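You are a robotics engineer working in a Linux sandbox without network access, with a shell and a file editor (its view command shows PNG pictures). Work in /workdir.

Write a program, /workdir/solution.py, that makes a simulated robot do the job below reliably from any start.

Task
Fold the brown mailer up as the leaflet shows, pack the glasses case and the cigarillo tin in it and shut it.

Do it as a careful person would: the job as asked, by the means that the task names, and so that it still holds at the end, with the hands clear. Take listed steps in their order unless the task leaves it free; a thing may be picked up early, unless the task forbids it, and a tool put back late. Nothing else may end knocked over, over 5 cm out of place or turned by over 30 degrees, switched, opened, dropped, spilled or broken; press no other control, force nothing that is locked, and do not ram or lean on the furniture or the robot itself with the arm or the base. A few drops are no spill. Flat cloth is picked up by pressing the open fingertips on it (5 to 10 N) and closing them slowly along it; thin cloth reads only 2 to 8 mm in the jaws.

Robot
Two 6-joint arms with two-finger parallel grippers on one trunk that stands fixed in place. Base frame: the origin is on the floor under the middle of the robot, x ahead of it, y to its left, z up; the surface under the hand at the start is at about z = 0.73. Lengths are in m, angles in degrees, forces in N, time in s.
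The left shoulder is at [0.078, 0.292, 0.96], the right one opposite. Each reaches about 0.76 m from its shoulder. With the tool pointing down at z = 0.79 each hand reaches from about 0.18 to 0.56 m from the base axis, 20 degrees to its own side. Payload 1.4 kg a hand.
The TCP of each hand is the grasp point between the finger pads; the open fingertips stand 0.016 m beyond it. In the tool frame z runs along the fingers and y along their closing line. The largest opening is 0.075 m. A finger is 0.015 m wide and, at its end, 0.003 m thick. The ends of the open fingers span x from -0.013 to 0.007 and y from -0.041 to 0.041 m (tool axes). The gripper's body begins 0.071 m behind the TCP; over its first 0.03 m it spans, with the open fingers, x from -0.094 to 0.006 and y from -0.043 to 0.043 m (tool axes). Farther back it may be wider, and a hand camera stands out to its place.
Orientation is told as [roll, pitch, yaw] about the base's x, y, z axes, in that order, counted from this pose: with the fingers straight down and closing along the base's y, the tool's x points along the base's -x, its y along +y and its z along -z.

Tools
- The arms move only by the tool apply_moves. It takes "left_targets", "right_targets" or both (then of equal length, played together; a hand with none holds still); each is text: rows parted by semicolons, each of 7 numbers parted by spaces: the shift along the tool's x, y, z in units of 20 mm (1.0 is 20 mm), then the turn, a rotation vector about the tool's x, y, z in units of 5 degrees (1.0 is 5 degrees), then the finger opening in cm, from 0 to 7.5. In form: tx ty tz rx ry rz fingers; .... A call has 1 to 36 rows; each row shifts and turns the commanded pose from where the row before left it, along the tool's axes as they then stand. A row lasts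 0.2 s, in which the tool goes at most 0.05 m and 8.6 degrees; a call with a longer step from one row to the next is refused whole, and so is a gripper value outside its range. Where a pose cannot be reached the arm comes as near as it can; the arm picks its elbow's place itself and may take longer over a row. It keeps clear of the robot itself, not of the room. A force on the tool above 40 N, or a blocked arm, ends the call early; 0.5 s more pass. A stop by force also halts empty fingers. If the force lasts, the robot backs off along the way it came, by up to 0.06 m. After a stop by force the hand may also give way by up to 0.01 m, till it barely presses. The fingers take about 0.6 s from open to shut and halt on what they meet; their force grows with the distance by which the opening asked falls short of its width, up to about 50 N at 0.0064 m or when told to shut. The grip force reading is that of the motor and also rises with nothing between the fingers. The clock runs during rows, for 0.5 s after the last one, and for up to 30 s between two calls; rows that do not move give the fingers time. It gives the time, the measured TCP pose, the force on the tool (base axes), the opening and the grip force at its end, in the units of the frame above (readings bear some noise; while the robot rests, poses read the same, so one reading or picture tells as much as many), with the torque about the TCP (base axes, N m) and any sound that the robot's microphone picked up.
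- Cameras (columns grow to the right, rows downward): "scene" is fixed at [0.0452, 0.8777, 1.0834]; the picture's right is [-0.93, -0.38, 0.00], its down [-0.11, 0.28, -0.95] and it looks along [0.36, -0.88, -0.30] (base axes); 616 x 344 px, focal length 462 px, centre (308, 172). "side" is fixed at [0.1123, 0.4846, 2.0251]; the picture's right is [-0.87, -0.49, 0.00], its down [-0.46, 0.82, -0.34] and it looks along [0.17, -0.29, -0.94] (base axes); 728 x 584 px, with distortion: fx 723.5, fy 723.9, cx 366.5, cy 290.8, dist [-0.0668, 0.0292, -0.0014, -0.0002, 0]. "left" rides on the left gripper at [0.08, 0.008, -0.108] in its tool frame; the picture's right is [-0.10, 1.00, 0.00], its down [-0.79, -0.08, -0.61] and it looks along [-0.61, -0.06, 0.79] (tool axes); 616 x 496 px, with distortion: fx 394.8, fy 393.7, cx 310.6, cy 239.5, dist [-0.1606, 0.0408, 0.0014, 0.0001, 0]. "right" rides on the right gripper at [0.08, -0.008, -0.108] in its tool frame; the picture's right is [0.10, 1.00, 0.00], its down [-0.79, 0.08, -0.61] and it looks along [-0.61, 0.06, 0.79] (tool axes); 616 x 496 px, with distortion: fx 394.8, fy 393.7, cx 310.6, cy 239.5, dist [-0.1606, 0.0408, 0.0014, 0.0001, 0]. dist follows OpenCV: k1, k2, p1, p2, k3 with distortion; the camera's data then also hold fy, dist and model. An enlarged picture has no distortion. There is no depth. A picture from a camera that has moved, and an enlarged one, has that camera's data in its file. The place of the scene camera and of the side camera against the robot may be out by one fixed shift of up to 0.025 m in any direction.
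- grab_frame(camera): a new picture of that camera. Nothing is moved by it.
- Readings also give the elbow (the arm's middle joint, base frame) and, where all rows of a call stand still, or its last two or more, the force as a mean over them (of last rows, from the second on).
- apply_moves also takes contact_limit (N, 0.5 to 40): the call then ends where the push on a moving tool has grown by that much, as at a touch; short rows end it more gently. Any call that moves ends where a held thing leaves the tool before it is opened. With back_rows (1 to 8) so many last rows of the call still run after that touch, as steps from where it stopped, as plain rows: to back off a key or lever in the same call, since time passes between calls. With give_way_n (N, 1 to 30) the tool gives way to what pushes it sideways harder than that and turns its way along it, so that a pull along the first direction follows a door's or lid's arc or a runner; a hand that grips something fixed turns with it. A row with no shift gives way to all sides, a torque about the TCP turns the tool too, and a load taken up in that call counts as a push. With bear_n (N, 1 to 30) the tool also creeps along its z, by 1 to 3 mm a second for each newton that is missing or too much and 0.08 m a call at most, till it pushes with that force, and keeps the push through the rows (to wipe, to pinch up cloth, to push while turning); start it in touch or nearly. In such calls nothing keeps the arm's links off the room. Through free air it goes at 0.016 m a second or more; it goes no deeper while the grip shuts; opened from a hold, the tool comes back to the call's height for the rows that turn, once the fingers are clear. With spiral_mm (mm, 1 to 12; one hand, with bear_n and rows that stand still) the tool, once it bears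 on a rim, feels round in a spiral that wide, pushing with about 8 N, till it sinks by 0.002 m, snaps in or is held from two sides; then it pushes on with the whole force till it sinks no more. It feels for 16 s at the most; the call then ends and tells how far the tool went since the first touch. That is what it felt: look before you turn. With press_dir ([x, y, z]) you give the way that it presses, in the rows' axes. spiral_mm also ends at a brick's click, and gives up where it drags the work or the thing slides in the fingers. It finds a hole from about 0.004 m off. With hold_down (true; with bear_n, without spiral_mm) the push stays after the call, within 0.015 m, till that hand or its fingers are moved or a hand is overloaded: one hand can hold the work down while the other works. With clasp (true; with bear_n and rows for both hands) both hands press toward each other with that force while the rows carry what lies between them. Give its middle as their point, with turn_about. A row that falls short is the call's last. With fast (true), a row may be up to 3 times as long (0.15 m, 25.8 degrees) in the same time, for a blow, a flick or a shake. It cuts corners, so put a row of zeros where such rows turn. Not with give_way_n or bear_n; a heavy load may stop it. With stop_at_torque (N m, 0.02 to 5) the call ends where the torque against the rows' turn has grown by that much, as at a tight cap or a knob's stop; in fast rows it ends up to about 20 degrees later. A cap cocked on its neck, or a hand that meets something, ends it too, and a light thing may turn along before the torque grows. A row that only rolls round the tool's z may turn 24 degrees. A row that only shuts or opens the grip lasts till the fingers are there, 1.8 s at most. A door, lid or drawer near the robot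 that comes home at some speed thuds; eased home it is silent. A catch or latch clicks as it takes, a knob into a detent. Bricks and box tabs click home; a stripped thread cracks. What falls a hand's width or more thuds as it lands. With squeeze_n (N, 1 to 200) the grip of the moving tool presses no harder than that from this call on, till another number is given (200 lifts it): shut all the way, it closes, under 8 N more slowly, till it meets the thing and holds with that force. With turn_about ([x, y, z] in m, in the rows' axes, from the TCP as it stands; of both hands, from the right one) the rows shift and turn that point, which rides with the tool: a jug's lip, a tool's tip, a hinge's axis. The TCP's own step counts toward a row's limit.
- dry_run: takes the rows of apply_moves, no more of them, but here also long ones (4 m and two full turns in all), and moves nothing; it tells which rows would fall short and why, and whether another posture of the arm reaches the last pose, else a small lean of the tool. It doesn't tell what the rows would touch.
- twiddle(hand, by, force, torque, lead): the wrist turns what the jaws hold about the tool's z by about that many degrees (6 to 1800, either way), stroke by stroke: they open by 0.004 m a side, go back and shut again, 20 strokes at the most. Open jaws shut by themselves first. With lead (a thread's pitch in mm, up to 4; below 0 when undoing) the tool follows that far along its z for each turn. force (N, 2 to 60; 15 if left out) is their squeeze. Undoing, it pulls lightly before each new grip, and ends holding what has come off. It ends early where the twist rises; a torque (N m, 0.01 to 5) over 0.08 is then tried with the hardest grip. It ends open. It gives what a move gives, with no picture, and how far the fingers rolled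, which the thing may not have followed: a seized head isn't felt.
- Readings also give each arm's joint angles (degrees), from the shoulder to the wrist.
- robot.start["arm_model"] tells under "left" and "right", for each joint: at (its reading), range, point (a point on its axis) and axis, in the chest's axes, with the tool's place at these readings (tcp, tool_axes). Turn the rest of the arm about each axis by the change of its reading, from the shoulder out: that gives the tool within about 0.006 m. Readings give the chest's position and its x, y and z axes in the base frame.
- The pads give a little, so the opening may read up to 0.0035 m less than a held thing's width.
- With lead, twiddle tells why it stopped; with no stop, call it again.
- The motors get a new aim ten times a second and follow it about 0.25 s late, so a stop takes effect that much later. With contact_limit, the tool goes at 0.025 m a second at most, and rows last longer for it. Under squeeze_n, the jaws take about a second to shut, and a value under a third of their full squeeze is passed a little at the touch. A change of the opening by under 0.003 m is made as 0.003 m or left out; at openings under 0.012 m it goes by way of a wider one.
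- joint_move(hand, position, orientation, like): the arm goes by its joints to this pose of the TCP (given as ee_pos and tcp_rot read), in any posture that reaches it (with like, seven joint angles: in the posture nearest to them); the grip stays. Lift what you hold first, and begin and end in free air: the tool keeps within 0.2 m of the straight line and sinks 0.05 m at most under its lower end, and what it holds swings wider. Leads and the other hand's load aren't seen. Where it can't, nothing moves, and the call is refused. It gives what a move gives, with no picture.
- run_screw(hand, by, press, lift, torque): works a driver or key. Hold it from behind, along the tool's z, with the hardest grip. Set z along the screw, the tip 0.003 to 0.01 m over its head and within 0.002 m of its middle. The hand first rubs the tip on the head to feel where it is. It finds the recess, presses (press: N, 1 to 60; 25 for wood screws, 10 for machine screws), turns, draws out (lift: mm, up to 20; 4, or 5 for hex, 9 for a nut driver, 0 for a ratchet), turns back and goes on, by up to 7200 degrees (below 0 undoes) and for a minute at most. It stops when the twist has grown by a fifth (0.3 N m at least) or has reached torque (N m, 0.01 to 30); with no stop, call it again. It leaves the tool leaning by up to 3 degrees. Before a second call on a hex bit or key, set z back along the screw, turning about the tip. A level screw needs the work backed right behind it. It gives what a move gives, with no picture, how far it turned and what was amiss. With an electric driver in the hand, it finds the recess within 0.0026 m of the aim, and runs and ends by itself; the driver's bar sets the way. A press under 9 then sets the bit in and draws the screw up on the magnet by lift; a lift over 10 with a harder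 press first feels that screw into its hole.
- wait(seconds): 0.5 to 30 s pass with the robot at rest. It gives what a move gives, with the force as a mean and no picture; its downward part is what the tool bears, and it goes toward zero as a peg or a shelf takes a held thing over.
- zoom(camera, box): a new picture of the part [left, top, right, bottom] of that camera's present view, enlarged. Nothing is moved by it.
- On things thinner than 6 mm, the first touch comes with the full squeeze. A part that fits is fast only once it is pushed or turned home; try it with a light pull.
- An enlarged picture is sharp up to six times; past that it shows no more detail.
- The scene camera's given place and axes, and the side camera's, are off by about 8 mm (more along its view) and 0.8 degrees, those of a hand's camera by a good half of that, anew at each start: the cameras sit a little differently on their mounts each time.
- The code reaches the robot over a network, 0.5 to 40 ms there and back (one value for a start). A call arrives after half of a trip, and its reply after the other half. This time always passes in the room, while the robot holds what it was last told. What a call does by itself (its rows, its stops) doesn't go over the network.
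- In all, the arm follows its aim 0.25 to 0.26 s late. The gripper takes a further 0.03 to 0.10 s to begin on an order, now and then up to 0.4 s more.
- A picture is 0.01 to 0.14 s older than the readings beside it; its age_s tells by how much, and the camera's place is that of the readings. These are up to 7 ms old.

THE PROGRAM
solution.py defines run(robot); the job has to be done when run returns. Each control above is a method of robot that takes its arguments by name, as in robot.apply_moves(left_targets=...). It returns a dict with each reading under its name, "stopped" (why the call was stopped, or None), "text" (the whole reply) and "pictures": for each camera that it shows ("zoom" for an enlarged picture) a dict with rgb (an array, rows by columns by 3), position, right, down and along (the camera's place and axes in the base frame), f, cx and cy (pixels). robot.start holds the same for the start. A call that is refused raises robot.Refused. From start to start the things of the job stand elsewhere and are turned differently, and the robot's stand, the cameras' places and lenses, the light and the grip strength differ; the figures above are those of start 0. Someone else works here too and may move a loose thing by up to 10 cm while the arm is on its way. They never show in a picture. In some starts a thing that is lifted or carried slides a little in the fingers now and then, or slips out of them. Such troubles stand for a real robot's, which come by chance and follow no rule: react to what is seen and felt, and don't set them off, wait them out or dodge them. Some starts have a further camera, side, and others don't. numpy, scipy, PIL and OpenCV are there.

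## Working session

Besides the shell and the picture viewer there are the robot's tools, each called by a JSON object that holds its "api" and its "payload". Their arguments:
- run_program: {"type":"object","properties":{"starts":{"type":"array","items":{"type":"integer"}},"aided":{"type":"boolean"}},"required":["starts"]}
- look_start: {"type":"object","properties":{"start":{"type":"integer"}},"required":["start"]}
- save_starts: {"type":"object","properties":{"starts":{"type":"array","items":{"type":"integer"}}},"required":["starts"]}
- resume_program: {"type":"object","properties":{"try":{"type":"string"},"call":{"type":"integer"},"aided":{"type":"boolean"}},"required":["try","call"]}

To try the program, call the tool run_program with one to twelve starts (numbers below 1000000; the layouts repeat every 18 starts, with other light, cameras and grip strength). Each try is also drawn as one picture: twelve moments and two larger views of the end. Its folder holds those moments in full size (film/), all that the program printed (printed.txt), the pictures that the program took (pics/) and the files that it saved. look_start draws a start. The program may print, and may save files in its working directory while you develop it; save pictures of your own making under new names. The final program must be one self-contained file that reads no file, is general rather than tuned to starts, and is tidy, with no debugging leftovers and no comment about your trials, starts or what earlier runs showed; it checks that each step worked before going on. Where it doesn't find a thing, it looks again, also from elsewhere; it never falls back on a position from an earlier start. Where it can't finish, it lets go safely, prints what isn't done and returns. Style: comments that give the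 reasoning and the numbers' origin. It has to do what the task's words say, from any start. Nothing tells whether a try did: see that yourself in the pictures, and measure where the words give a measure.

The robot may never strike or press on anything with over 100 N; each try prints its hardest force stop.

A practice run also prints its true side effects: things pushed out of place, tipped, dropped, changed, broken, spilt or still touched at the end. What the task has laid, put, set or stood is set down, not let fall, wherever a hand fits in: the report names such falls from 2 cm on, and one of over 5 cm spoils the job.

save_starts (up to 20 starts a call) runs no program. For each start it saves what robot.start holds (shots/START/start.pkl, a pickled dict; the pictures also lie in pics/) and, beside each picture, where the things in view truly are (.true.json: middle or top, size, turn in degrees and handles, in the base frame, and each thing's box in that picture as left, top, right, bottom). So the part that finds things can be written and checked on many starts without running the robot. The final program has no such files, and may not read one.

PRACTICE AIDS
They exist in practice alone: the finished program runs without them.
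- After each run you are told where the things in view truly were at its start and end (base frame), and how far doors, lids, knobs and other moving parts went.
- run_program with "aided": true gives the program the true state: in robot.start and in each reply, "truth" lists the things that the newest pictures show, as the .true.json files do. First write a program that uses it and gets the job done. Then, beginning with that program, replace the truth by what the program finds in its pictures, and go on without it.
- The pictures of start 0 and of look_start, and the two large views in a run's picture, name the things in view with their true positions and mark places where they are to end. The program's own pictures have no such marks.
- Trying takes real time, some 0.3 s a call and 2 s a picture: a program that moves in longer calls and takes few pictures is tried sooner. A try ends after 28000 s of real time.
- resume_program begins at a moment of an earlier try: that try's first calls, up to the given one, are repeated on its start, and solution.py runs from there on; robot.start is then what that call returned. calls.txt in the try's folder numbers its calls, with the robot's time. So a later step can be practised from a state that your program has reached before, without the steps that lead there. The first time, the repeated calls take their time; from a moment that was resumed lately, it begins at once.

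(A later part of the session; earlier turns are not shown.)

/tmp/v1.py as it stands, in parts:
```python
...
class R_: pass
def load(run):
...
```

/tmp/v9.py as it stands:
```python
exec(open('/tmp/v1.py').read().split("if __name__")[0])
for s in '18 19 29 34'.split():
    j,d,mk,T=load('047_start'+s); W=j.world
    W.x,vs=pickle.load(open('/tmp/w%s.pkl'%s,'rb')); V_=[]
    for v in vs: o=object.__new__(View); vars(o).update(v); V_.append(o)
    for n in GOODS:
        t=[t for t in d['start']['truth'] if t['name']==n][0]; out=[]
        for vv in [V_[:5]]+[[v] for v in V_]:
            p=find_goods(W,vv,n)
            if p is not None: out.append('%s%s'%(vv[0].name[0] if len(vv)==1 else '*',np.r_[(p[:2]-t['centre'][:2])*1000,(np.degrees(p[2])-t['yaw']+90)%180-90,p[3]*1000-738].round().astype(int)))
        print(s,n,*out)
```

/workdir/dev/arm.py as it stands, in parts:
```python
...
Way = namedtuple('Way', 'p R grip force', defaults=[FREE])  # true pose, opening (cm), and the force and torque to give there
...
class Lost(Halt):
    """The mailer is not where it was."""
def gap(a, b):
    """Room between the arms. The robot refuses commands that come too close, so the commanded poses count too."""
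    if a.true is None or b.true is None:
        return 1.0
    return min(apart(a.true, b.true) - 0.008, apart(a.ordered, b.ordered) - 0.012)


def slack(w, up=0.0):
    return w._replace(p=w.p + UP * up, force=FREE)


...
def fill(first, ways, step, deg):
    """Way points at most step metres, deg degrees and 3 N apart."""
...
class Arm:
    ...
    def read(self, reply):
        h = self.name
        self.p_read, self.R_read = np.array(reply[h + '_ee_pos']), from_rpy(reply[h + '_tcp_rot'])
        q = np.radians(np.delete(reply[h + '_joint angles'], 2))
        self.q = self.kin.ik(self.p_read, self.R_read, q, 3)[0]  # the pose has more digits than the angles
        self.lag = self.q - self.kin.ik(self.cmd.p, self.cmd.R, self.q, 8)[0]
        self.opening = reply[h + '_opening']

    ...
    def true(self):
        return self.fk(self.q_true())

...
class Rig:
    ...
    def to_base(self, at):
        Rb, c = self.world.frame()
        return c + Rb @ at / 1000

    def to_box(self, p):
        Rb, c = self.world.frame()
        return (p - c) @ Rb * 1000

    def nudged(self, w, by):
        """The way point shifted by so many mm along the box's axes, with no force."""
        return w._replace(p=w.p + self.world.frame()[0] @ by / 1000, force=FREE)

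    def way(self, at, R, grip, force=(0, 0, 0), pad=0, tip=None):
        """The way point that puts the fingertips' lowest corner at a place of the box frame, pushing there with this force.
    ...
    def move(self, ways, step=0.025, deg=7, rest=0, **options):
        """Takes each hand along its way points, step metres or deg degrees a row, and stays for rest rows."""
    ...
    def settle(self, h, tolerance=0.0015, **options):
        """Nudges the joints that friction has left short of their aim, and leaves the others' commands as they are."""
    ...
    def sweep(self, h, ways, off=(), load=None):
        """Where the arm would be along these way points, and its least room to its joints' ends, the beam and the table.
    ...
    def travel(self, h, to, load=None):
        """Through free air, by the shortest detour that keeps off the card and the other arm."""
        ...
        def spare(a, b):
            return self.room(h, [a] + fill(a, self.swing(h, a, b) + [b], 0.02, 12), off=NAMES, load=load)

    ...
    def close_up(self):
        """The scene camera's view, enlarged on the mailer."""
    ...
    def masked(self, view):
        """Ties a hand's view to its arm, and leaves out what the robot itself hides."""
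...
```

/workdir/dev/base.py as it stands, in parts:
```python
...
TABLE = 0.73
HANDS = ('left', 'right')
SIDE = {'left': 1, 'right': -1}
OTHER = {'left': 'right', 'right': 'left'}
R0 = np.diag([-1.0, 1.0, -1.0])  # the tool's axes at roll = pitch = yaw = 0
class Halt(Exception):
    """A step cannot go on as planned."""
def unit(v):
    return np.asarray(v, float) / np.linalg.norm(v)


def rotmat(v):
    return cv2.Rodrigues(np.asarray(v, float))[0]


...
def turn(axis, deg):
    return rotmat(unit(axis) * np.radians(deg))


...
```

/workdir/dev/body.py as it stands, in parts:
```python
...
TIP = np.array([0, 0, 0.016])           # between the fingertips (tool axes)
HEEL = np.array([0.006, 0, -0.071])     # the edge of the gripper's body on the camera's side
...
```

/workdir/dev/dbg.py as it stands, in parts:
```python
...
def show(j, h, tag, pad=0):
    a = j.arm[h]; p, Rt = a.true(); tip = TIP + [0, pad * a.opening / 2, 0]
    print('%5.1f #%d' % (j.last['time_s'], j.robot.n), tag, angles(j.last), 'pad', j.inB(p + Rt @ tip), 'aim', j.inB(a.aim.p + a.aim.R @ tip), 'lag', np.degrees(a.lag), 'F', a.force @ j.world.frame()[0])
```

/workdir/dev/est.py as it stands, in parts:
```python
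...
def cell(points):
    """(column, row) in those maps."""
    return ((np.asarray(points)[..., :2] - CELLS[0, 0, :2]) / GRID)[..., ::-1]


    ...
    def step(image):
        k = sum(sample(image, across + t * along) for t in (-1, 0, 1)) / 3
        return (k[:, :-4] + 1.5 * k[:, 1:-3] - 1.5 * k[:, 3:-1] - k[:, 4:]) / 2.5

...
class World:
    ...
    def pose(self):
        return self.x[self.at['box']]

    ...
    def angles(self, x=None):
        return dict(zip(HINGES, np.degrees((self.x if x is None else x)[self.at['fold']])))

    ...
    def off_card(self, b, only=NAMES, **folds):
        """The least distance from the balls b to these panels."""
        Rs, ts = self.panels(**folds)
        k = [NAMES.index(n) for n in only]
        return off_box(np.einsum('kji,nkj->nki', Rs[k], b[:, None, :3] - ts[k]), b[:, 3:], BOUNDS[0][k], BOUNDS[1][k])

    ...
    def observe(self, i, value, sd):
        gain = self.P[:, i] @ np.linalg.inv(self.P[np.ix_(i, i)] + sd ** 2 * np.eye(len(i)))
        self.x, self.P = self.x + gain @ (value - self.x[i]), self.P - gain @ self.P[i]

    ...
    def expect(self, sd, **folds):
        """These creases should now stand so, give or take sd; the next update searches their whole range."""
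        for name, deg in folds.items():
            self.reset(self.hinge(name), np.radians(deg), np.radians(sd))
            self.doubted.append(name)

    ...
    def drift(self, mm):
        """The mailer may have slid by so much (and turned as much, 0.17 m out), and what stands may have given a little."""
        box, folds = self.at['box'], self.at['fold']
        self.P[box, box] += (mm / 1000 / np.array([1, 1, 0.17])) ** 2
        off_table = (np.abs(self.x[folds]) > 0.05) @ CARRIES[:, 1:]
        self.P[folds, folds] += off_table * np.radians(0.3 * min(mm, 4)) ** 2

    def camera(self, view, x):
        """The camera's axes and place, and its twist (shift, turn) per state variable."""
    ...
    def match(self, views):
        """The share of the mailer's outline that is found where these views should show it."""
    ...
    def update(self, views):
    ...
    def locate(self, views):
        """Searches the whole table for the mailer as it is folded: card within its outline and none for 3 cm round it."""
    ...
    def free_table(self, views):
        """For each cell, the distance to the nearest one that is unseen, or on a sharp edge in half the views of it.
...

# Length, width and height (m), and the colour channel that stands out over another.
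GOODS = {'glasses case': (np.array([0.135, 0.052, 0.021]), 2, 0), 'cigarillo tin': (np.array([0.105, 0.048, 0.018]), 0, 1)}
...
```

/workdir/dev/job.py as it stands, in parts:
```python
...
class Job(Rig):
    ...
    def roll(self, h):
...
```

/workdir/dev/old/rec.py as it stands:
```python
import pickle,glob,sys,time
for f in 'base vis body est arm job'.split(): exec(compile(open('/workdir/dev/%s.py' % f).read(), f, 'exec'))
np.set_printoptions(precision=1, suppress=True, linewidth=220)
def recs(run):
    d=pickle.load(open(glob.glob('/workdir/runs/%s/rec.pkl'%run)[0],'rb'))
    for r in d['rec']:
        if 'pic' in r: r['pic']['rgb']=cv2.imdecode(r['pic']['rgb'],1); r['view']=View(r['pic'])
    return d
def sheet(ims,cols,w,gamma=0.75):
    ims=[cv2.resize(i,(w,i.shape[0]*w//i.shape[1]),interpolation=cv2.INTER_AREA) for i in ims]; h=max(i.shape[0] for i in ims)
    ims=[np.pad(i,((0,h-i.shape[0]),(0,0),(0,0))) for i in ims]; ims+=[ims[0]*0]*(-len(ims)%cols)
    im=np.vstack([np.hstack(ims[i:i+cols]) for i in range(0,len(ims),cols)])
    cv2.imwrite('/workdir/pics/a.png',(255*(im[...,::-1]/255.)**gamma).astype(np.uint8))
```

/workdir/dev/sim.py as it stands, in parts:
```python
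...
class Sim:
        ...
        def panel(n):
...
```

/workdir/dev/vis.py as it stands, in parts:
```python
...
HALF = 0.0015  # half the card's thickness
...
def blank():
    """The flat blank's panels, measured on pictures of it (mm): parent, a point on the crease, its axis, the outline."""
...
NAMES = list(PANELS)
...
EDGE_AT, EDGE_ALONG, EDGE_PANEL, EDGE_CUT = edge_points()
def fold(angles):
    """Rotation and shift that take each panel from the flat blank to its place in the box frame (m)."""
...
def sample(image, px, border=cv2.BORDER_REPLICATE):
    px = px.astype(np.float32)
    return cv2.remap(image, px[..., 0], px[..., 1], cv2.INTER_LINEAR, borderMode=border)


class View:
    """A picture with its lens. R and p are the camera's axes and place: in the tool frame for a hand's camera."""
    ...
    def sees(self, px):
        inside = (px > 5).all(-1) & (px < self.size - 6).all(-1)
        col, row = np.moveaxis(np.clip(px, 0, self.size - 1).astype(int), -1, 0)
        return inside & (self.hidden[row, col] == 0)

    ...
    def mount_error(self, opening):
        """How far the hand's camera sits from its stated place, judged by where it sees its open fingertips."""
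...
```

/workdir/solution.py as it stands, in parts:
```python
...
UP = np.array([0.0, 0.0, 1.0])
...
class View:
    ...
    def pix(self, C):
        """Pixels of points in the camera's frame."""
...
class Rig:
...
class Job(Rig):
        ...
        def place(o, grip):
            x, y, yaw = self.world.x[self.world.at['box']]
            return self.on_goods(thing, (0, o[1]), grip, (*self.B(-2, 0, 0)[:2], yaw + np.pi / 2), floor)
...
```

View /workdir/pics/a.png

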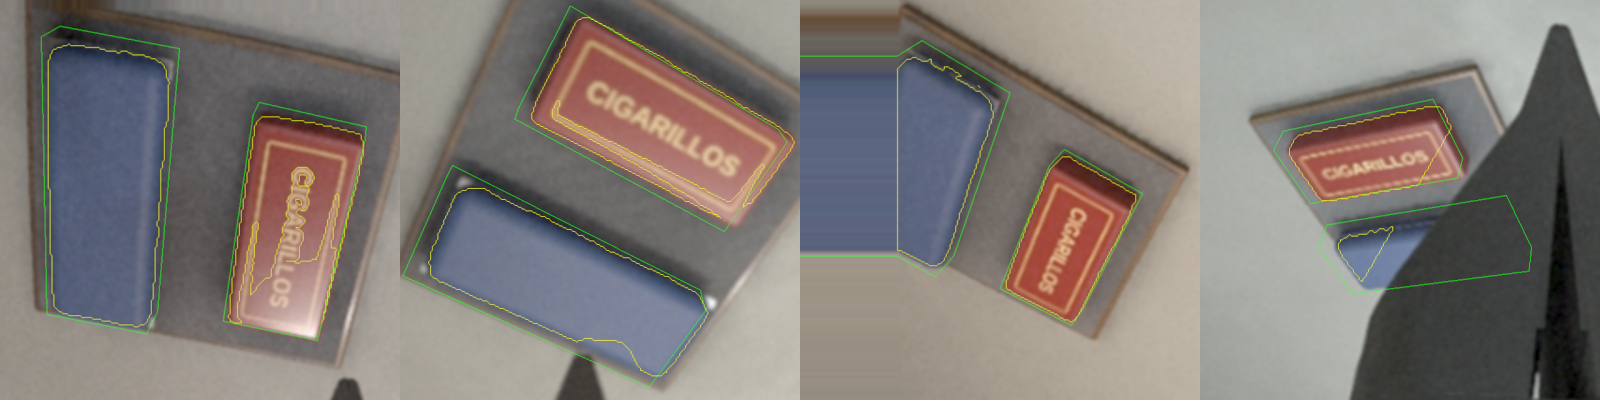

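```bash
cd /workdir/dev; python3 - <<'EOF'
s=open('est.py').read()
a=s.index("# Length, width and height (m)")
s=s[:a]+'''# Length, width and height (m), and a mix of red, green and blue that is high for that thing and not for card or table.
GOODS = {'glasses case': (np.array([0.135, 0.052, 0.021]), (-0.7, 0, 0.7)),
         'cigarillo tin': (np.array([0.105, 0.048, 0.018]), (1, -2, 1))}
BOARD = 0.008  # thickness of the board on which they lie at first


def coloured(view, name):
    rgb = cv2.blur(view.rgb, (3, 3))
    chroma = rgb @ GOODS[name][1] / (2 * rgb.mean(2) + 25)
    return ((chroma - np.percentile(chroma[view.hidden == 0], 70) > 0.12) & (view.hidden == 0)).astype(np.uint8)


def find_goods(world, views, name, floor):
    """x, y and yaw of the thing, lying at height floor, from the view that shows most of it; None if none shows half of it."""
    size, found = GOODS[name][0], []
    for view in views:
        Rc, eye, _ = world.camera(view, world.x)
        for blob in cv2.findContours(coloured(view, name), cv2.RETR_EXTERNAL, cv2.CHAIN_APPROX_NONE)[0]:
            if len(blob) < 60:
                continue
            hull = cv2.convexHull(blob)[:, 0]  # bridges print and glare
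            px = np.vstack([np.linspace(a, b, 1 + np.abs(b - a).max() // 3, False) for a, b in zip(hull, np.roll(hull, -1, 0))])
            rays = view.rays(px)
            down = rays @ Rc.T
            top = (eye + down * (floor + 0.7 * size[2] - eye[2]) / np.minimum(down[:, 2:], -0.01))[:, :2].astype(np.float32)
            middle, sides, angle = cv2.minAreaRect(top)
            if (0.5 < cv2.contourArea(top) / size[:2].prod() < 2.2 and max(sides) < 1.5 * size[0] and min(sides) < 2 * size[1]
                    and 0.1 < middle[0] < 0.8 and abs(middle[1]) < 0.7):
                own = np.all([view.sees(px + d) for d in product((-6, 6), repeat=2)], 0)  # not the rim of the picture or of a finger
                guess = np.array([*middle, np.radians(angle + 90 * (sides[0] < sides[1]))])
                found.append((own.sum() * own.mean() ** 2, guess, rays[own], Rc, eye, view.f[0]))
    if not found:
        return None
    _, guess, rays, Rc, eye, f = max(found, key=lambda k: k[0])
    # The corners are rounded and the foot lies in the dark, so the colour fills a block that is some 3 mm smaller all round.
    block = np.array(list(product((-0.5, 0.5), (-0.5, 0.5), (0.3, 1)))) * (size - [0.006, 0.004, 0.001])

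    def misfit(pose):
        """How many pixels each point of the outline lies outside the silhouette of a block that lies so."""
        C = (block @ rotmat(UP * pose[2]).T + [*pose[:2], floor] - eye) @ Rc
        return np.r_[(rays @ ConvexHull(C[:, :2] / C[:, 2:]).equations.T).max(1) * f, (pose - guess) / [0.01, 0.01, 0.2]]

    return least_squares(misfit, guess, loss='soft_l1', f_scale=2, x_scale=[0.01, 0.01, 0.2]).x
'''
open('est.py','w').write(s)
EOF
sed -i 's/find_goods(W,vv,n)/find_goods(W,vv,n,.738)/; s/,p\[3\]\*1000-738//' /tmp/v9.py; python3 /tmp/v9.py
```

```text
18 glasses case *[1 1 0] r[1 1 0] s[1 5 6]
18 cigarillo tin *[-1  1  0] r[-1  1  0]
19 glasses case *[0 6 1] r[0 6 1] s[ 1 11  6] l[ 38 650   6]
19 cigarillo tin *[-2  4  1] r[-2  4  1] s[ 1 13  0]
29 glasses case *[2 2 0] r[-1  2  0] s[2 2 0] l[ 24 692  81] r[-163  593   58]
29 cigarillo tin *[-3  2  1] r[ 1  0 -1] r[-3  2  1] s[2 1 2] l[-22  -1 -70]
34 glasses case *[-2  4  1] r[-2  4  1] l[ 3 -6 -1] s[-1  5 -1]
34 cigarillo tin *[-2  5 -1] r[-2  5 -1] l[80 43 -1] r[-3  3  3] s[1 9 0]
```

```bash
cd /workdir/dev; cat > /tmp/v11.py <<'EOF'
exec(open('/tmp/v1.py').read().split("if __name__")[0])
import json
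res={n:[] for n in GOODS}; bg={n:[] for n in GOODS}
for k in range(18):
    st=pickle.load(open('/workdir/shots/%d/start.pkl'%k,'rb')); rb=R_(); rb.start=st; j=Rig(rb)
    for c in ('right','left','scene'):
        v=j.masked(View(c,st['pictures'][c])); T=json.load(open(glob.glob('/workdir/shots/%d/pics/*%s*.true.json'%(k,c))[0]))['things']
        Rc,eye,_=j.world.camera(v,j.world.x)
        for n in GOODS:
            rgb=cv2.blur(v.rgb,(3,3)); ch=rgb@GOODS[n][1]/(2*rgb.mean(2)+25); ch-=np.percentile(ch[v.hidden==0],70)
            nl,lab,stt,cen=cv2.connectedComponentsWithStats(coloured(v,n)); t=[t for t in T if t['name']==n]
            for i in range(1,nl):
                if stt[i,4]<250: continue
                ok=t and np.linalg.norm(v.pix((t[0]['centre']-eye)@Rc)-cen[i])<70
                (res if ok else bg)[n].append(c[0]+'%d'%(100*np.percentile(ch[lab==i],75)))
for n in GOODS: print(n,*res[n]); print(' false',*bg[n])
j,d,mk,T=load('047_start29')
for r in d['rec']:
    v=mk(r); n='glasses case'; rgb=cv2.blur(v.rgb,(3,3)); ch=rgb@GOODS[n][1]/(2*rgb.mean(2)+25); p=np.percentile(ch[v.hidden==0],70); m=coloured(v,n)>0
    print(v.name,'%.2f'%p,m.sum(),'%.2f'%np.percentile(ch[m]-p,75) if m.any() else '',end='; ')
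EOF
python3 /tmp/v11.py
```

```text
glasses case r22 s19 r21 s23 r17 s21 r16 s22 r16 l23 s21 r20 l21 s21 r17 l22 s22 r19 s20 r19 s16 l22 s22 r17 l23 s21 r19 s21 r16 s14 r21 s21 r15 l21 s22 r15 l23 s22 r16 s24 r17 l22 s23
 false
cigarillo tin r36 l47 s33 r48 s26 r13 s28 r36 s29 r40 l12 l44 s32 l43 s34 r30 l14 s30 r39 l44 r37 r13 s33 r29 l12 l42 s34 s13 r40 l13 l39 s34 r38 l43 s36 r32 s26 r46 l43 s33 r26 r14 l13 s35 r27 l43 l13 s37 r35 s38 r29 l13 s32
 false r13 r14 r16 r15 r12 r12 r12 r12 r14 r14 r16 r17 r12 r12 s49
left -0.06 0 ; right -0.08 2043 0.24; left -0.05 0 ; right -0.07 4335 0.23; scene -0.05 2188 0.16; left -0.07 25 0.17; left -0.09 0 ; left -0.18 14294 0.13; right -0.07 0 ; right -0.18 9732 0.14; right -0.10 0 ; 
```

```bash
cd /workdir/dev; python3 - <<'EOF'
s=open('est.py').read()
s=s.replace("(-0.7, 0, 0.7)","(-0.85, 0, 0.85)").replace("(1, -2, 1))","(0.75, -1.5, 0.75))")
s=s.replace('''    return ((chroma - np.percentile(chroma[view.hidden == 0], 70) > 0.12) & (view.hidden == 0)).astype(np.uint8)''','''    table = np.clip(np.percentile(chroma[view.hidden == 0], 70), -0.1, 0.05)  # the colour cast; the things read 0.2 to 0.3 more
    return ((chroma > table + 0.12) & (view.hidden == 0)).astype(np.uint8)''')
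open('est.py','w').write(s)
EOF
python3 /tmp/v9.py | tr '\n' ' '; cat > job.py <<'EOF'


# ---------------------------------------------------------------- looking, holding and sliding

LETTER = {'left': 'L', 'right': 'R'}
LID = ('lid', 'flap', 'wingL', 'wingR')
MOMENT = 1.26  # N mm with which a crease resists, per mm of its length, from the force readings while folding
Flap = namedtuple('Flap', 'names hinge e length width')  # a panel to lift: creases, a point on them, its direction when flat


def lean(yaw=0, pitch=0, roll=0):
    """Hand attitude in the box frame; pitch points the fingers toward the lid, roll toward the left."""
    return turn(U, roll) @ turn(V, -pitch) @ turn(UP, yaw) @ R0


def rise(e, deg):
    """The direction of a panel that lay along e and has risen by deg, and the way in which it folds on."""
    t = np.radians(deg)
    return e * np.cos(t) + UP * np.sin(t), UP * np.cos(t) - e * np.sin(t)


def few(ways, n=5):
    return [ways[i] for i in np.linspace(0, len(ways) - 1, n).round().astype(int)]


def via(keys, n):
    """n rows evenly along a table of key values."""
    keys = np.array(keys, float)
    return np.column_stack([np.interp(np.linspace(0, len(keys) - 1, n), range(len(keys)), k) for k in keys.T])


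class Bench(Rig):
    """What the steps share: finding things, and one hand holding the mailer while the other works."""

    def __init__(self, robot):
        super().__init__(robot)
        self.goods, self.packed, self.rolled = {}, [], []
        self.place = self.table = None

    def angle(self, *names):
        return sum(self.world.angles()[n] for n in names)

    def look(self, slid=1.5, sd=8, **folds):
        """Updates the estimate, given that the mailer may have slid by some mm and that these creases should stand so."""
        world, views = self.world, [self.view(h) for h in HANDS] + [self.close_up()]
        world.expect(sd, **folds)
        x, P, doubted, fits = world.x, world.P, world.doubted, []
        for mm in (slid, 20):
            world.x, world.P, world.doubted = x.copy(), P.copy(), doubted
            world.drift(mm)
            world.update(views)
            fits.append((world.match(views) - 0.03 * len(fits), world.x, world.P))
            if fits[0][0] > 0.8:
                break
        share, world.x, world.P = max(fits, key=lambda f: f[0])
        if share < 0.55:
            world.x, world.P, world.doubted = x, P, doubted
            raise Lost('the mailer is not where it was')
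        return views

    def survey(self):
        """Finds the mailer and the goods from above, trying other vantage points if one of them does not show."""
        views, doubted = [], self.world.doubted
        for spots in ([(0.33, 0.33, -0.12, 1.04, 20), (0.26, 0.33, -0.12, 0.97, 0)],
                      [(0.40, 0.45, -0.30, 1.02, 25), (0.30, 0.18, -0.35, 1.0, 10)]):
            for x, left, right, z, pitch in spots:
                self.move({h: [Way(np.array([x, y, z]), lean(0, pitch), 0)] for h, y in zip(HANDS, (left, right))}, 0.04, 8, rest=2)
                views += [self.view(h) for h in HANDS]
            views.append(self.view('scene'))
            self.world.doubted = doubted
            self.world.locate(views)
            seen = {n: find_goods(self.world, views, n, TABLE + BOARD) for n in GOODS if n not in self.packed}
            self.goods.update({n: pose for n, pose in seen.items() if pose is not None})
            if self.world.match(views) > 0.55 and all(pose is not None for pose in seen.values()):
                break
        if self.world.match(views) < 0.55:
            raise Lost('the mailer is not to be seen')
        return views

    def calibrate(self):
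        """Looks at the flat blank from three attitudes of each hand, which tells the joints' errors apart; maps the table."""
        views = self.survey()
        self.move({'left': [Way(np.array([0.27, 0.5, 0.98]), lean(30), 7.5)], 'right': [Way(np.array([0.3, -0.35, 0.98]), R0, 7.5)]}, 0.04, 8)
        for h, s in SIDE.items():
            arm, home, errors = self.arm[h], self.arm[h].aim, []
            for u, v, z, yaw, tilt in ((60, 100, 150, 0, 0), (30, 120, 100, -55, 20), (60, 60, 100, 50, 10)):
                p = self.to_base([u, s * v, z])
                out = (p - arm.kin.pt[0]) * [1, 1, 0]
                tilt += max(0, np.linalg.norm(out) - 0.42) * 200  # farther out, the hand has to lean to reach
                R = turn(np.cross(out, UP), tilt) @ lean(np.degrees(np.arctan2(out[1], out[0])) + s * yaw)
                self.move({h: [Way(p, R, 7.5)]}, 0.04, 8, rest=2)
                views.append(self.view(h))
                self.world.update(views[-1:])
                errors.append(views[-1].mount_error(arm.opening))
                if self.world.match(views[-1:]) < 0.5:
                    raise Lost('the mailer is not where it was')
            errors = [e for e in errors if e is not None]
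            if errors:
                self.world.observe(self.world.at[h + ' cam'][:3], np.median(errors, 0), 0.0005)
            self.move({h: [home]}, 0.04, 8)
        self.table = self.world.free_table(views)
        self.board = dict(self.goods)

    def working_place(self):
        """Where the flat blank should lie: near the middle of where both arms have room for every step, and clear of other things."""
        flat = [(Rs[EDGE_PANEL] @ EDGE_AT[..., None])[..., 0] + ts[EDGE_PANEL] for Rs, ts in [fold({})]][0]
        flat = flat[flat[:, 0] > -0.065]  # the front wall may overhang the table
        margin = np.where(np.abs(flat[:, 1]) > 0.2, 0.022, 0.012)  # a finger must fit beside each side panel

        def crowding(pose):
            room = sample(self.table, cell(flat @ rotmat(UP * pose[2]).T + [*pose[:2], 0])[None])[0]
            return np.maximum(margin - room, 0).max() + (room == 0).mean()

        now = self.world.pose
        poses = np.array(list(product(np.arange(0.335, 0.421, 0.005), np.arange(0.09, 0.251, 0.01), np.radians([-8, -5, -2, 1]))))
        cost = np.linalg.norm((poses - [0.38, 0.165, -0.035]) * [1, 0.6, 0.15], axis=1) + 12 * np.array([crowding(p) for p in poses])
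        k = np.argsort(cost)[:60]
        on_way = [max(crowding(now + (p - now) * t) for t in (0.4, 0.6, 0.8)) for p in poses[k]]
        return poses[k[np.argmin(cost[k] + 2 * np.array(on_way))]]

    def in_place(self, slackness=1):
        return self.place is None or (np.abs(self.world.pose - self.place) < np.array([0.007, 0.012, 0.055]) * slackness).all()

    def holding(self, h):
        return self.arm[h].aim.force.any()

    def lift_off(self, h, by=0.04):
        aim = self.arm[h].aim
        if self.packed:
            self.let_go(h, 3, 0.05)
        else:
            self.move({h: [slack(aim), slack(aim, by)]})

    def let_go(self, h, grip=4, by=0.08):
        """Opens the jaws, draws the hand back along its fingers, and raises them over the walls."""
        w = slack(self.arm[h].aim)
        self.move({h: [w, w._replace(grip=grip)]}, rest=1)
        out = Way(w.p - w.R[:, 2] * by, w.R, grip)
        self.move({h: [out, slack(out, max(0, TABLE + 0.1 - (out.p + out.R @ TIP)[2]))]})

    def park(self, h):
        if self.holding(h):
            self.lift_off(h)
        self.travel(h, Way(np.array([0.3, 0.42 if h == 'left' else -0.25, 0.97]), R0, 7.5))

    def holds(self, h, spots):
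        """Ways to hold the mailer: shut fingers pressing on its floor or, once that is full, a grip on its front wall."""
        s = SIDE[h]
        if self.packed:
            return [self.way((u, v, 46), lean(yaw, 0, -s * roll), 0, -6 * UP) for u, v in spots for roll in (25, 40, 10) for yaw in (90, -90)]
        leans = [(0, 10, 20), (0, 25, 35), (-30, 20, 30), (-60, 10, 20), (-60, 20, 35), (0, 10, 45), (-30, 35, 20),
                 (-30, 30, 45), (-90, 0, 45), (30, 25, 30), (0, 45, 15), (0, 25, 20), (-30, 20, 15), (0, 25, 5)]
        # 16 N keeps the blank from turning, and leaves room under the robot's stop at 40 N for the joints' friction.
        return [self.way((u, v, 3), lean(s * yaw, pitch, -s * roll), 0, -16 * UP) for u, v in spots for yaw, pitch, roll in leans]

    def carried(self, w, start, end):
        """The way point moved along with the mailer from one pose to another."""
        D = rotmat(UP * (end[2] - start[2]))
        return Way([*end[:2], 0] + D @ (w.p - [*start[:2], 0]), D @ w.R, w.grip, np.r_[D @ w.force[:3], D @ w.force[3:]])

    def hold(self, h, w):
        planned = self.world.pose
        if self.holding(h):
            self.lift_off(h)
        if self.room(h, [slack(w, 0.03), w]) < 0.005:
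            self.park(OTHER[h])
        self.travel(h, slack(w, 0.045)._replace(grip=3) if self.packed else slack(w, 0.03))
        self.look()
        w = self.carried(w, planned, self.world.pose)
        if self.packed:
            self.move({h: [slack(w)._replace(grip=3)]}, 0.015)
            self.move({h: [slack(w)]}, rest=2, squeeze_n=50)
        self.move({h: [slack(w), w]}, 0.01)

    def pair(self, h, options, plan, spots, off=(), enough=0.015, **folds):
        """Picks an option for hand h and a hold near one of the spots for the other hand, so that both have room, and takes the hold.

        folds tells how far the work will swing its panels, which the holding hand must keep clear of."""
        g = OTHER[h]
        if self.holding(h):
            self.lift_off(h)
        now = self.arm[g].aim
        if self.holding(g) and np.linalg.norm(self.to_box(now.p + now.R @ TIP)[:2] - spots, axis=1).min() < 15:
            for option in options[:9]:
                if self.room(h, plan(option), off=off) > 0.006:
                    return option
        stages = [{}] + [{n: deg * k for n, deg in folds.items()} for k in np.linspace(0.12, 1, 8) if folds]
        holds = []
        for w in self.holds(g, spots):
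            body = self.sweep(g, [w])
            if body.spare > 0:
                upper = body.true[body.true[:, 2] > TABLE + 0.03]
                if all(self.world.off_card(upper, NAMES[2 if self.packed else 1:], **f) > 0.002 for f in stages):
                    holds.append((w, body))
        best = (-0.006, None, None)
        for option in options:
            mine = self.sweep(h, plan(option), off)
            for w, body in holds if mine.spare > best[0] else ():
                best = max(best, (min(mine.spare, body.spare + 0.005, gap(mine, body), 0.016), option, w), key=lambda b: b[0])
            if best[0] > enough:
                break
        if best[1] is None:
            raise Halt('there is no room for both arms')
        self.hold(g, best[2])
        return best[1]

    def work(self, h, ways, step, rest=0):
        """Hand h pushes along these way points while the holding hand leans against each push; the table takes the rest."""
        ways, hold = fill(self.arm[h].aim, ways, step, 7), self.arm[OTHER[h]].aim
        forces = [-(0.8 if self.packed else 0.5) * w.force[:3] * [1, 1, 0] + hold.force[:3] * UP for w in ways]
        braced = [hold._replace(force=np.r_[f, np.cross(hold.R @ TIP, f)]) for f in forces]
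        self.move({h: ways, OTHER[h]: braced}, 0.05, 8, rest=rest)

    def on_ear(self, h, wall, pitch, grip=0, force=(0, 0, 0)):
        """Astride the standing back ear, with the back wall risen by so many degrees."""
        r, t = rise(U, wall)
        return self.way([59, SIDE[h] * 95, 1.5] + r * 33 + t * 26, lean(0, pitch), grip, force)

    def slide(self, ways):
        """Moves the hands, one of which grips the mailer, so that it comes to its place."""
        now = self.world.pose
        self.move({h: [self.carried(w, now, p) for p in np.linspace(now, self.place, 5)] for h, w in ways.items()}, 0.012, 3)
        for h in ways:
            self.settle(h)
        self.world.x[self.world.at['box']] = self.place

    def drag(self):
        """Slides the mailer to its place: by the left back ear while that is free, else by the front wall."""
        h, now = 'left', self.world.pose
        self.park('right')
        if self.holding(h):
            self.lift_off(h)

        def handle(o, grip=0):
            if self.rolled:
                return self.way((-59, 30, 46), lean(o[1], 0, -o[0]), grip, -UP)
            return self.on_ear(h, self.angle('back'), o[0], grip, -UP)

        o = self.best(h, list(product((0, 12, 24, -12, 36), (90, -90))),
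                      lambda o: [self.carried(handle(o), now, p) for p in np.linspace(now, self.place, 5)])
        self.travel(h, slack(handle(o, 4), 0.045))
        self.look()
        self.move({h: [slack(handle(o, 4))]}, 0.015)
        self.move({h: [slack(handle(o))]}, rest=2, squeeze_n=50)
        self.gripped(h, 0.003)
        self.slide({h: handle(o)})
        self.let_go(h, by=0.05)
        self.look(8)

    def gripped(self, h, width):
        """The pads give by up to 3.5 mm, but empty jaws read under 1 mm."""
        if not max(width - 0.006, 0.0008) < self.arm[h].opening < width + 0.005:
            raise Halt('the %s hand has missed its grip' % h)
EOF
cat > steps.py <<'EOF'


# ---------------------------------------------------------------- the steps

class Job(Bench):
    """A crease keeps about 0.56 of the angle to which it was bent and held, so 90 degrees take some 155."""

    def edge_lift(self, P, R):
        """Way points that lift a flat panel by friction, one open finger's pad pressed against its cut edge: near, bite, lift, off."""
        c, e, L = P.hinge, P.e, P.length
        need = MOMENT * P.width / L
        # Friction (0.5) must carry the lift with some to spare. A side panel gets less, or its other creases would buckle.
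        press, top = (1 + 3 * need, 50) if len(P.names) == 1 else (5, 70)

        def at(r, z, force=(0, 0, 0)):
            return self.way(c + e * r + UP * z, R, 7.5, force, np.sign(R[:, 1] @ e))

        lift = []
        for deg in range(5, top + 1, 5):
            r, t = rise(e, deg)
            lift.append(at(L * r @ e, L * r[2], t * need * min(1, deg / 20) - r * press * (1 - deg / 150)))
        bite = [at(L + 6, 0, -3 * UP), at(L, 0, -4.5 * e - 1.5 * UP), at(L, 0, -press * e)]
        return [at(L + 7, 30), at(L + 6, 8)], bite, lift, [at(L * r @ e + 10, L * r[2] + 2), at(L + 9, L * 0.6)]

    def raise_edge(self, h, P, R):
        """Leaves the panel standing some 17 degrees high, enough to get a finger behind it."""
        near = self.edge_lift(P, R)[0]
        self.travel(h, near[0])
        self.move({h: near[1:]}, 0.012)
        self.look()
        near, bite, lift, off = self.edge_lift(P, R)
        self.move({h: near[1:]})
        self.settle(h)
        self.move({h: bite[:1]}, 0.004)
        self.move({h: bite[1:2]}, 0.003)
        self.work(h, bite[2:] + lift, 0.006)
        self.work(h, off, 0.01)
        self.look(3, **{P.names[0]: 18})
        if self.angle(*P.names) < 8:
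            raise Halt('the panel did not come up')

    def push(self, hinge, e, length, deg, need, R, grip, drop=12):
        """The outer finger's pad against the back of a panel that stands at deg, overlapping its edge by drop mm.

        While the panel is low, the finger also presses toward the crease so as not to slip off."""
        r, t = rise(e, deg)
        across = np.cross(e, UP)
        down = unit(R[:, 2] - across * (R[:, 2] @ across))
        tip = r * length + down * min(drop, length * r[2] - 4) if down @ t < 0 else r * (length - drop)
        force = need * (t - r * np.interp(deg, (20, 45, 90), (1.5, 1, 0)))
        return self.way(hinge + UP * 1.5 + tip - t * 1.5, R, grip, force, np.sign(R[:, 1] @ e))

    def push_over(self, h, P, R, ways, step, rest):
        """Gets behind the panel, raising it first if it lies flat, and pushes it along ways(), which starts from its angle."""
        lies_flat = self.angle(*P.names) < 10
        if lies_flat:
            self.raise_edge(h, P, R)
        path = ways()
        first = self.nudged(path[0], P.e * 10)
        if lies_flat:
            self.move({h: [slack(first, 0.02)]}, 0.015)
        else:
            self.travel(h, slack(first, 0.02))
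        self.move({h: [first]}, 0.015)
        self.work(h, path, step, rest)
        return path

    def crease_flat(self, h, panel, attitude, options, top, spots, **also):
        """Folds a panel of the flat blank over to top degrees. An option is (place, lean along the crease, tilt, opening)."""
        name = panel(options[0]).names[0]

        def over(o, start):
            P = panel(o)
            need = MOMENT * P.width / (P.length - 8)
            last = 2.6 if name == 'front' else 1  # the front wall's flat ears land on the side panels and have to bend too
            return [self.push(P.hinge, P.e, P.length, deg, need * np.interp(deg, (start, start + 18, 130, 150), (0.3, 1, 1, last)),
                              attitude(o, o[2]), o[3]) for deg in np.linspace(start, top, 24)]

        def plan(o):
            near, bite, lift, _ = self.edge_lift(panel(o), attitude(o, 7))
            return [near[1], bite[2], lift[-1]] + few(over(o, 20))

        o = self.pair(h, options, plan, spots, **{name: top})
        self.push_over(h, panel(o), attitude(o, 7), lambda: over(o, self.angle(name)), 0.007, 12)
        back = [slack(w) for w in over(o, 0.6 * top - 15)[::-4]]
        self.work(h, back + [slack(back[-1], 0.04)], 0.015)
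        self.look(3, **{name: 86}, **also)

    def back_ear(self, h):
        s = SIDE[h]
        self.crease_flat(h, lambda o: Flap(['bear' + LETTER[h]], np.array([o[0], s * 95, 0]), s * V, 54.3, 62),
                         lambda o, tilt: lean(0, o[1], -s * tilt), list(product([88], (0, 12, 24, 36), (10, 25, 40), [3])),
                         150, [(30, -s * 20), (30, -s * 50), (10, -s * 50)])

    def front_wall(self, h):
        s = SIDE[h]
        self.crease_flat(h, lambda o: Flap(['front'], np.array([-59, s * o[0], 0]), -U, 68, 190),
                         lambda o, tilt: turn(V, -tilt) @ lean(s * 90, 0, -s * o[1]),
                         [(v, roll, 7, grip) for roll in (0, 12, 24) for v in (30, 45) for grip in (7.5, 5)],
                         157, [(28, 0), (28, -s * 15)], fearL=-16, fearR=-16)

    def on_panel(self, name, uv, along, edge, grip, force=(0, 0, 0), tip=None, **folds):
        """The jaws astride a panel, folded as given: fingertips at uv, fingers along and straight edge facing these ways of the blank."""
        R, t = [a[NAMES.index(name)] for a in fold({**self.world.angles(), **folds})]
        z = unit(along)
        x = unit(edge - z * (z @ edge))
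        return self.way(R @ [*uv, 0] + t * 1000, R @ np.column_stack([x, np.cross(z, x), z]), grip, force, tip=tip)

    def front_ear(self, h):
        """Grips the ear of the standing front wall and turns it in. An option is (slant, how far the hand is turned at first)."""
        s, name = SIDE[h], 'fear' + LETTER[h]

        def at(o, deg, grip=0, wall=85):
            return self.on_panel(name, (-98, s * 130), turn(UP, s * o[0]) @ U, -s * V, grip, **{'front': wall, name: deg})

        def astride(o, deg, wall, spare=0, push=0):
            """The hand is turned to o[1] already; its nearer pad lies spare mm from the end of the ear, which stands at deg."""
            w, behind = at(o, o[1], 0, wall), np.radians(o[1] - deg)
            grip = min(7.5, 4 + (o[1] - ear) * 0.07)
            off = w.R[:, 1] * np.sign(w.R[:, 1] @ (at(o, o[1] - 10, 0, wall).p - w.p))
            shift = w.R[:, 0] * max(0, 46 - 54 * np.cos(behind)) + off * (54 * np.sin(behind) + 1.5 + spare - grip * 5) - UP * 10
            return Way(w.p + shift / 1000, w.R, grip, np.r_[-off * push, np.cross(w.R @ TIP, -off * push) * 0.5])

        def open_round(o):
            return astride(o, ear, self.angle('front'), np.interp(o[1] - ear, (0, 35), (18, 7)))

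        ear = self.angle(name)
        options = [(slant, ear + ahead) for ahead in (0, 20, 35, 50, 62, 72) for slant in (0, -15, 15, -30, 30)]
        o = self.pair(h, options, lambda o: [open_round(o), at(o, 55), at(o, 100), at(o, 153)],
                      [(30, -s * 20), (30, -s * 50), (10, -s * 50)], **{name: 153})
        self.travel(h, slack(open_round(o), 0.05))
        self.look()
        ear = self.angle(name)
        self.move({h: [open_round(o)]})
        wall = 91  # a little inward: any pull outward would undo the front wall's crease
        drawn = [astride(o, deg, wall, 0, 2.5) for deg in np.arange(ear, o[1] - 22, 7)]
        self.move({h: drawn + [at(o, o[1], self.arm[h].aim.grip, wall), at(o, o[1], 0, wall)]}, 0.01, rest=2, squeeze_n=20)
        self.gripped(h, 0.003)
        self.move({h: [at(o, deg, 0, wall) for deg in np.arange(153, o[1], -8)[::-1]]}, deg=8.3, rest=12)
        self.move({h: [at(o, deg, 0, wall) for deg in range(140, 89, -10)] + [at(o, 90, 2, wall)]}, rest=1)
        self.lift_off(h, 0.05)
        self.look(3, **{name: 85})

    def inner_hinge(self, h, u, outer, hook):
        """Where the inner wall turns, with the hook's bend shared alike by the two creases of the top strip."""
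        e = SIDE[h] * V
        return U * u + e * 98.2 + rise(e, outer)[0] * 68.1 + rise(e, outer + hook / 2)[0] * 6.7

    def side_up(self, h, outer, hook):
        """Creases a side: the outer wall up to one angle, then the hook (top strip and inner wall) over to the other."""
        s, n = SIDE[h], LETTER[h]
        P = Flap(['top' + n, 'inner' + n], np.array([-5, s * 170, 0]), s * V, 68.3, 112)

        def path(o):
            now = self.angle('outer' + n), max(self.angle(*P.names), 18)
            keys = [now, (5, 45), (0.3 * outer, 55), (0.55 * outer, 55), (0.83 * outer, 55), (outer, 65), (outer, 90), (outer, hook)]
            return [self.push(self.inner_hinge(h, -5, A, K), s * V, 65.3, A + K, 1.8, lean(0, o[0], -s * o[1]), 3, drop=15)
                    for A, K in via(np.maximum(keys, now), 29)]

        def plan(o):
            near, bite, lift, _ = self.edge_lift(P, lean(0, o[0], -s * 7))
            return [near[1], bite[2], lift[-1]] + few(path(o))

        o = self.pair(h, list(product((0, 12, 24, 36), (15, 30))), plan, [(10, -s * 30), (10, -s * 55), (-12, -s * 20), (-12, -s * 45)])
        ways = self.push_over(h, P, lean(0, o[0], -s * 7), lambda: path(o), 0.01, 8)
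        self.work(h, [slack(w, 0.003) for w in ways[:12:-3]] + [slack(ways[13], 0.05)], 0.015)
        self.world.expect(3, **{'inner' + n: 8})
        self.look(3, **{'outer' + n: 0.54 * outer, 'top' + n: 0.43 * hook})

    def back_wall(self, h):
        """Swings the back wall up by its ear, in strokes since the hand can pitch only so far, and keeps it pressed down there."""
        s, g = SIDE[h], OTHER[h]

        def stroke(start, pitch):
            end = min(94, start + 48 - pitch)
            return [self.on_ear(h, deg, 48 - end + deg, 0, -UP * np.interp(deg, (55, 90), (0, 6))) for deg in np.linspace(start, end, 9)], end

        for n in range(6):
            start = self.angle('back')
            pitch = self.pair(h, [p for p in (-20, -12, -4, 4, 12, 20) if p > min(start - 56, 19)], lambda p: few(stroke(start, p)[0], 3),
                              [(-10, -s * 10), (10, -s * 20), (-20, -s * 30)], back=90)
            astride = slack(stroke(start, pitch)[0][0])._replace(grip=3)
            if np.linalg.norm(astride.p - self.arm[h].aim.p) > 0.03:
                self.travel(h, slack(astride, 0.045)._replace(grip=4))
                self.look()
            ways, end = stroke(start, pitch)
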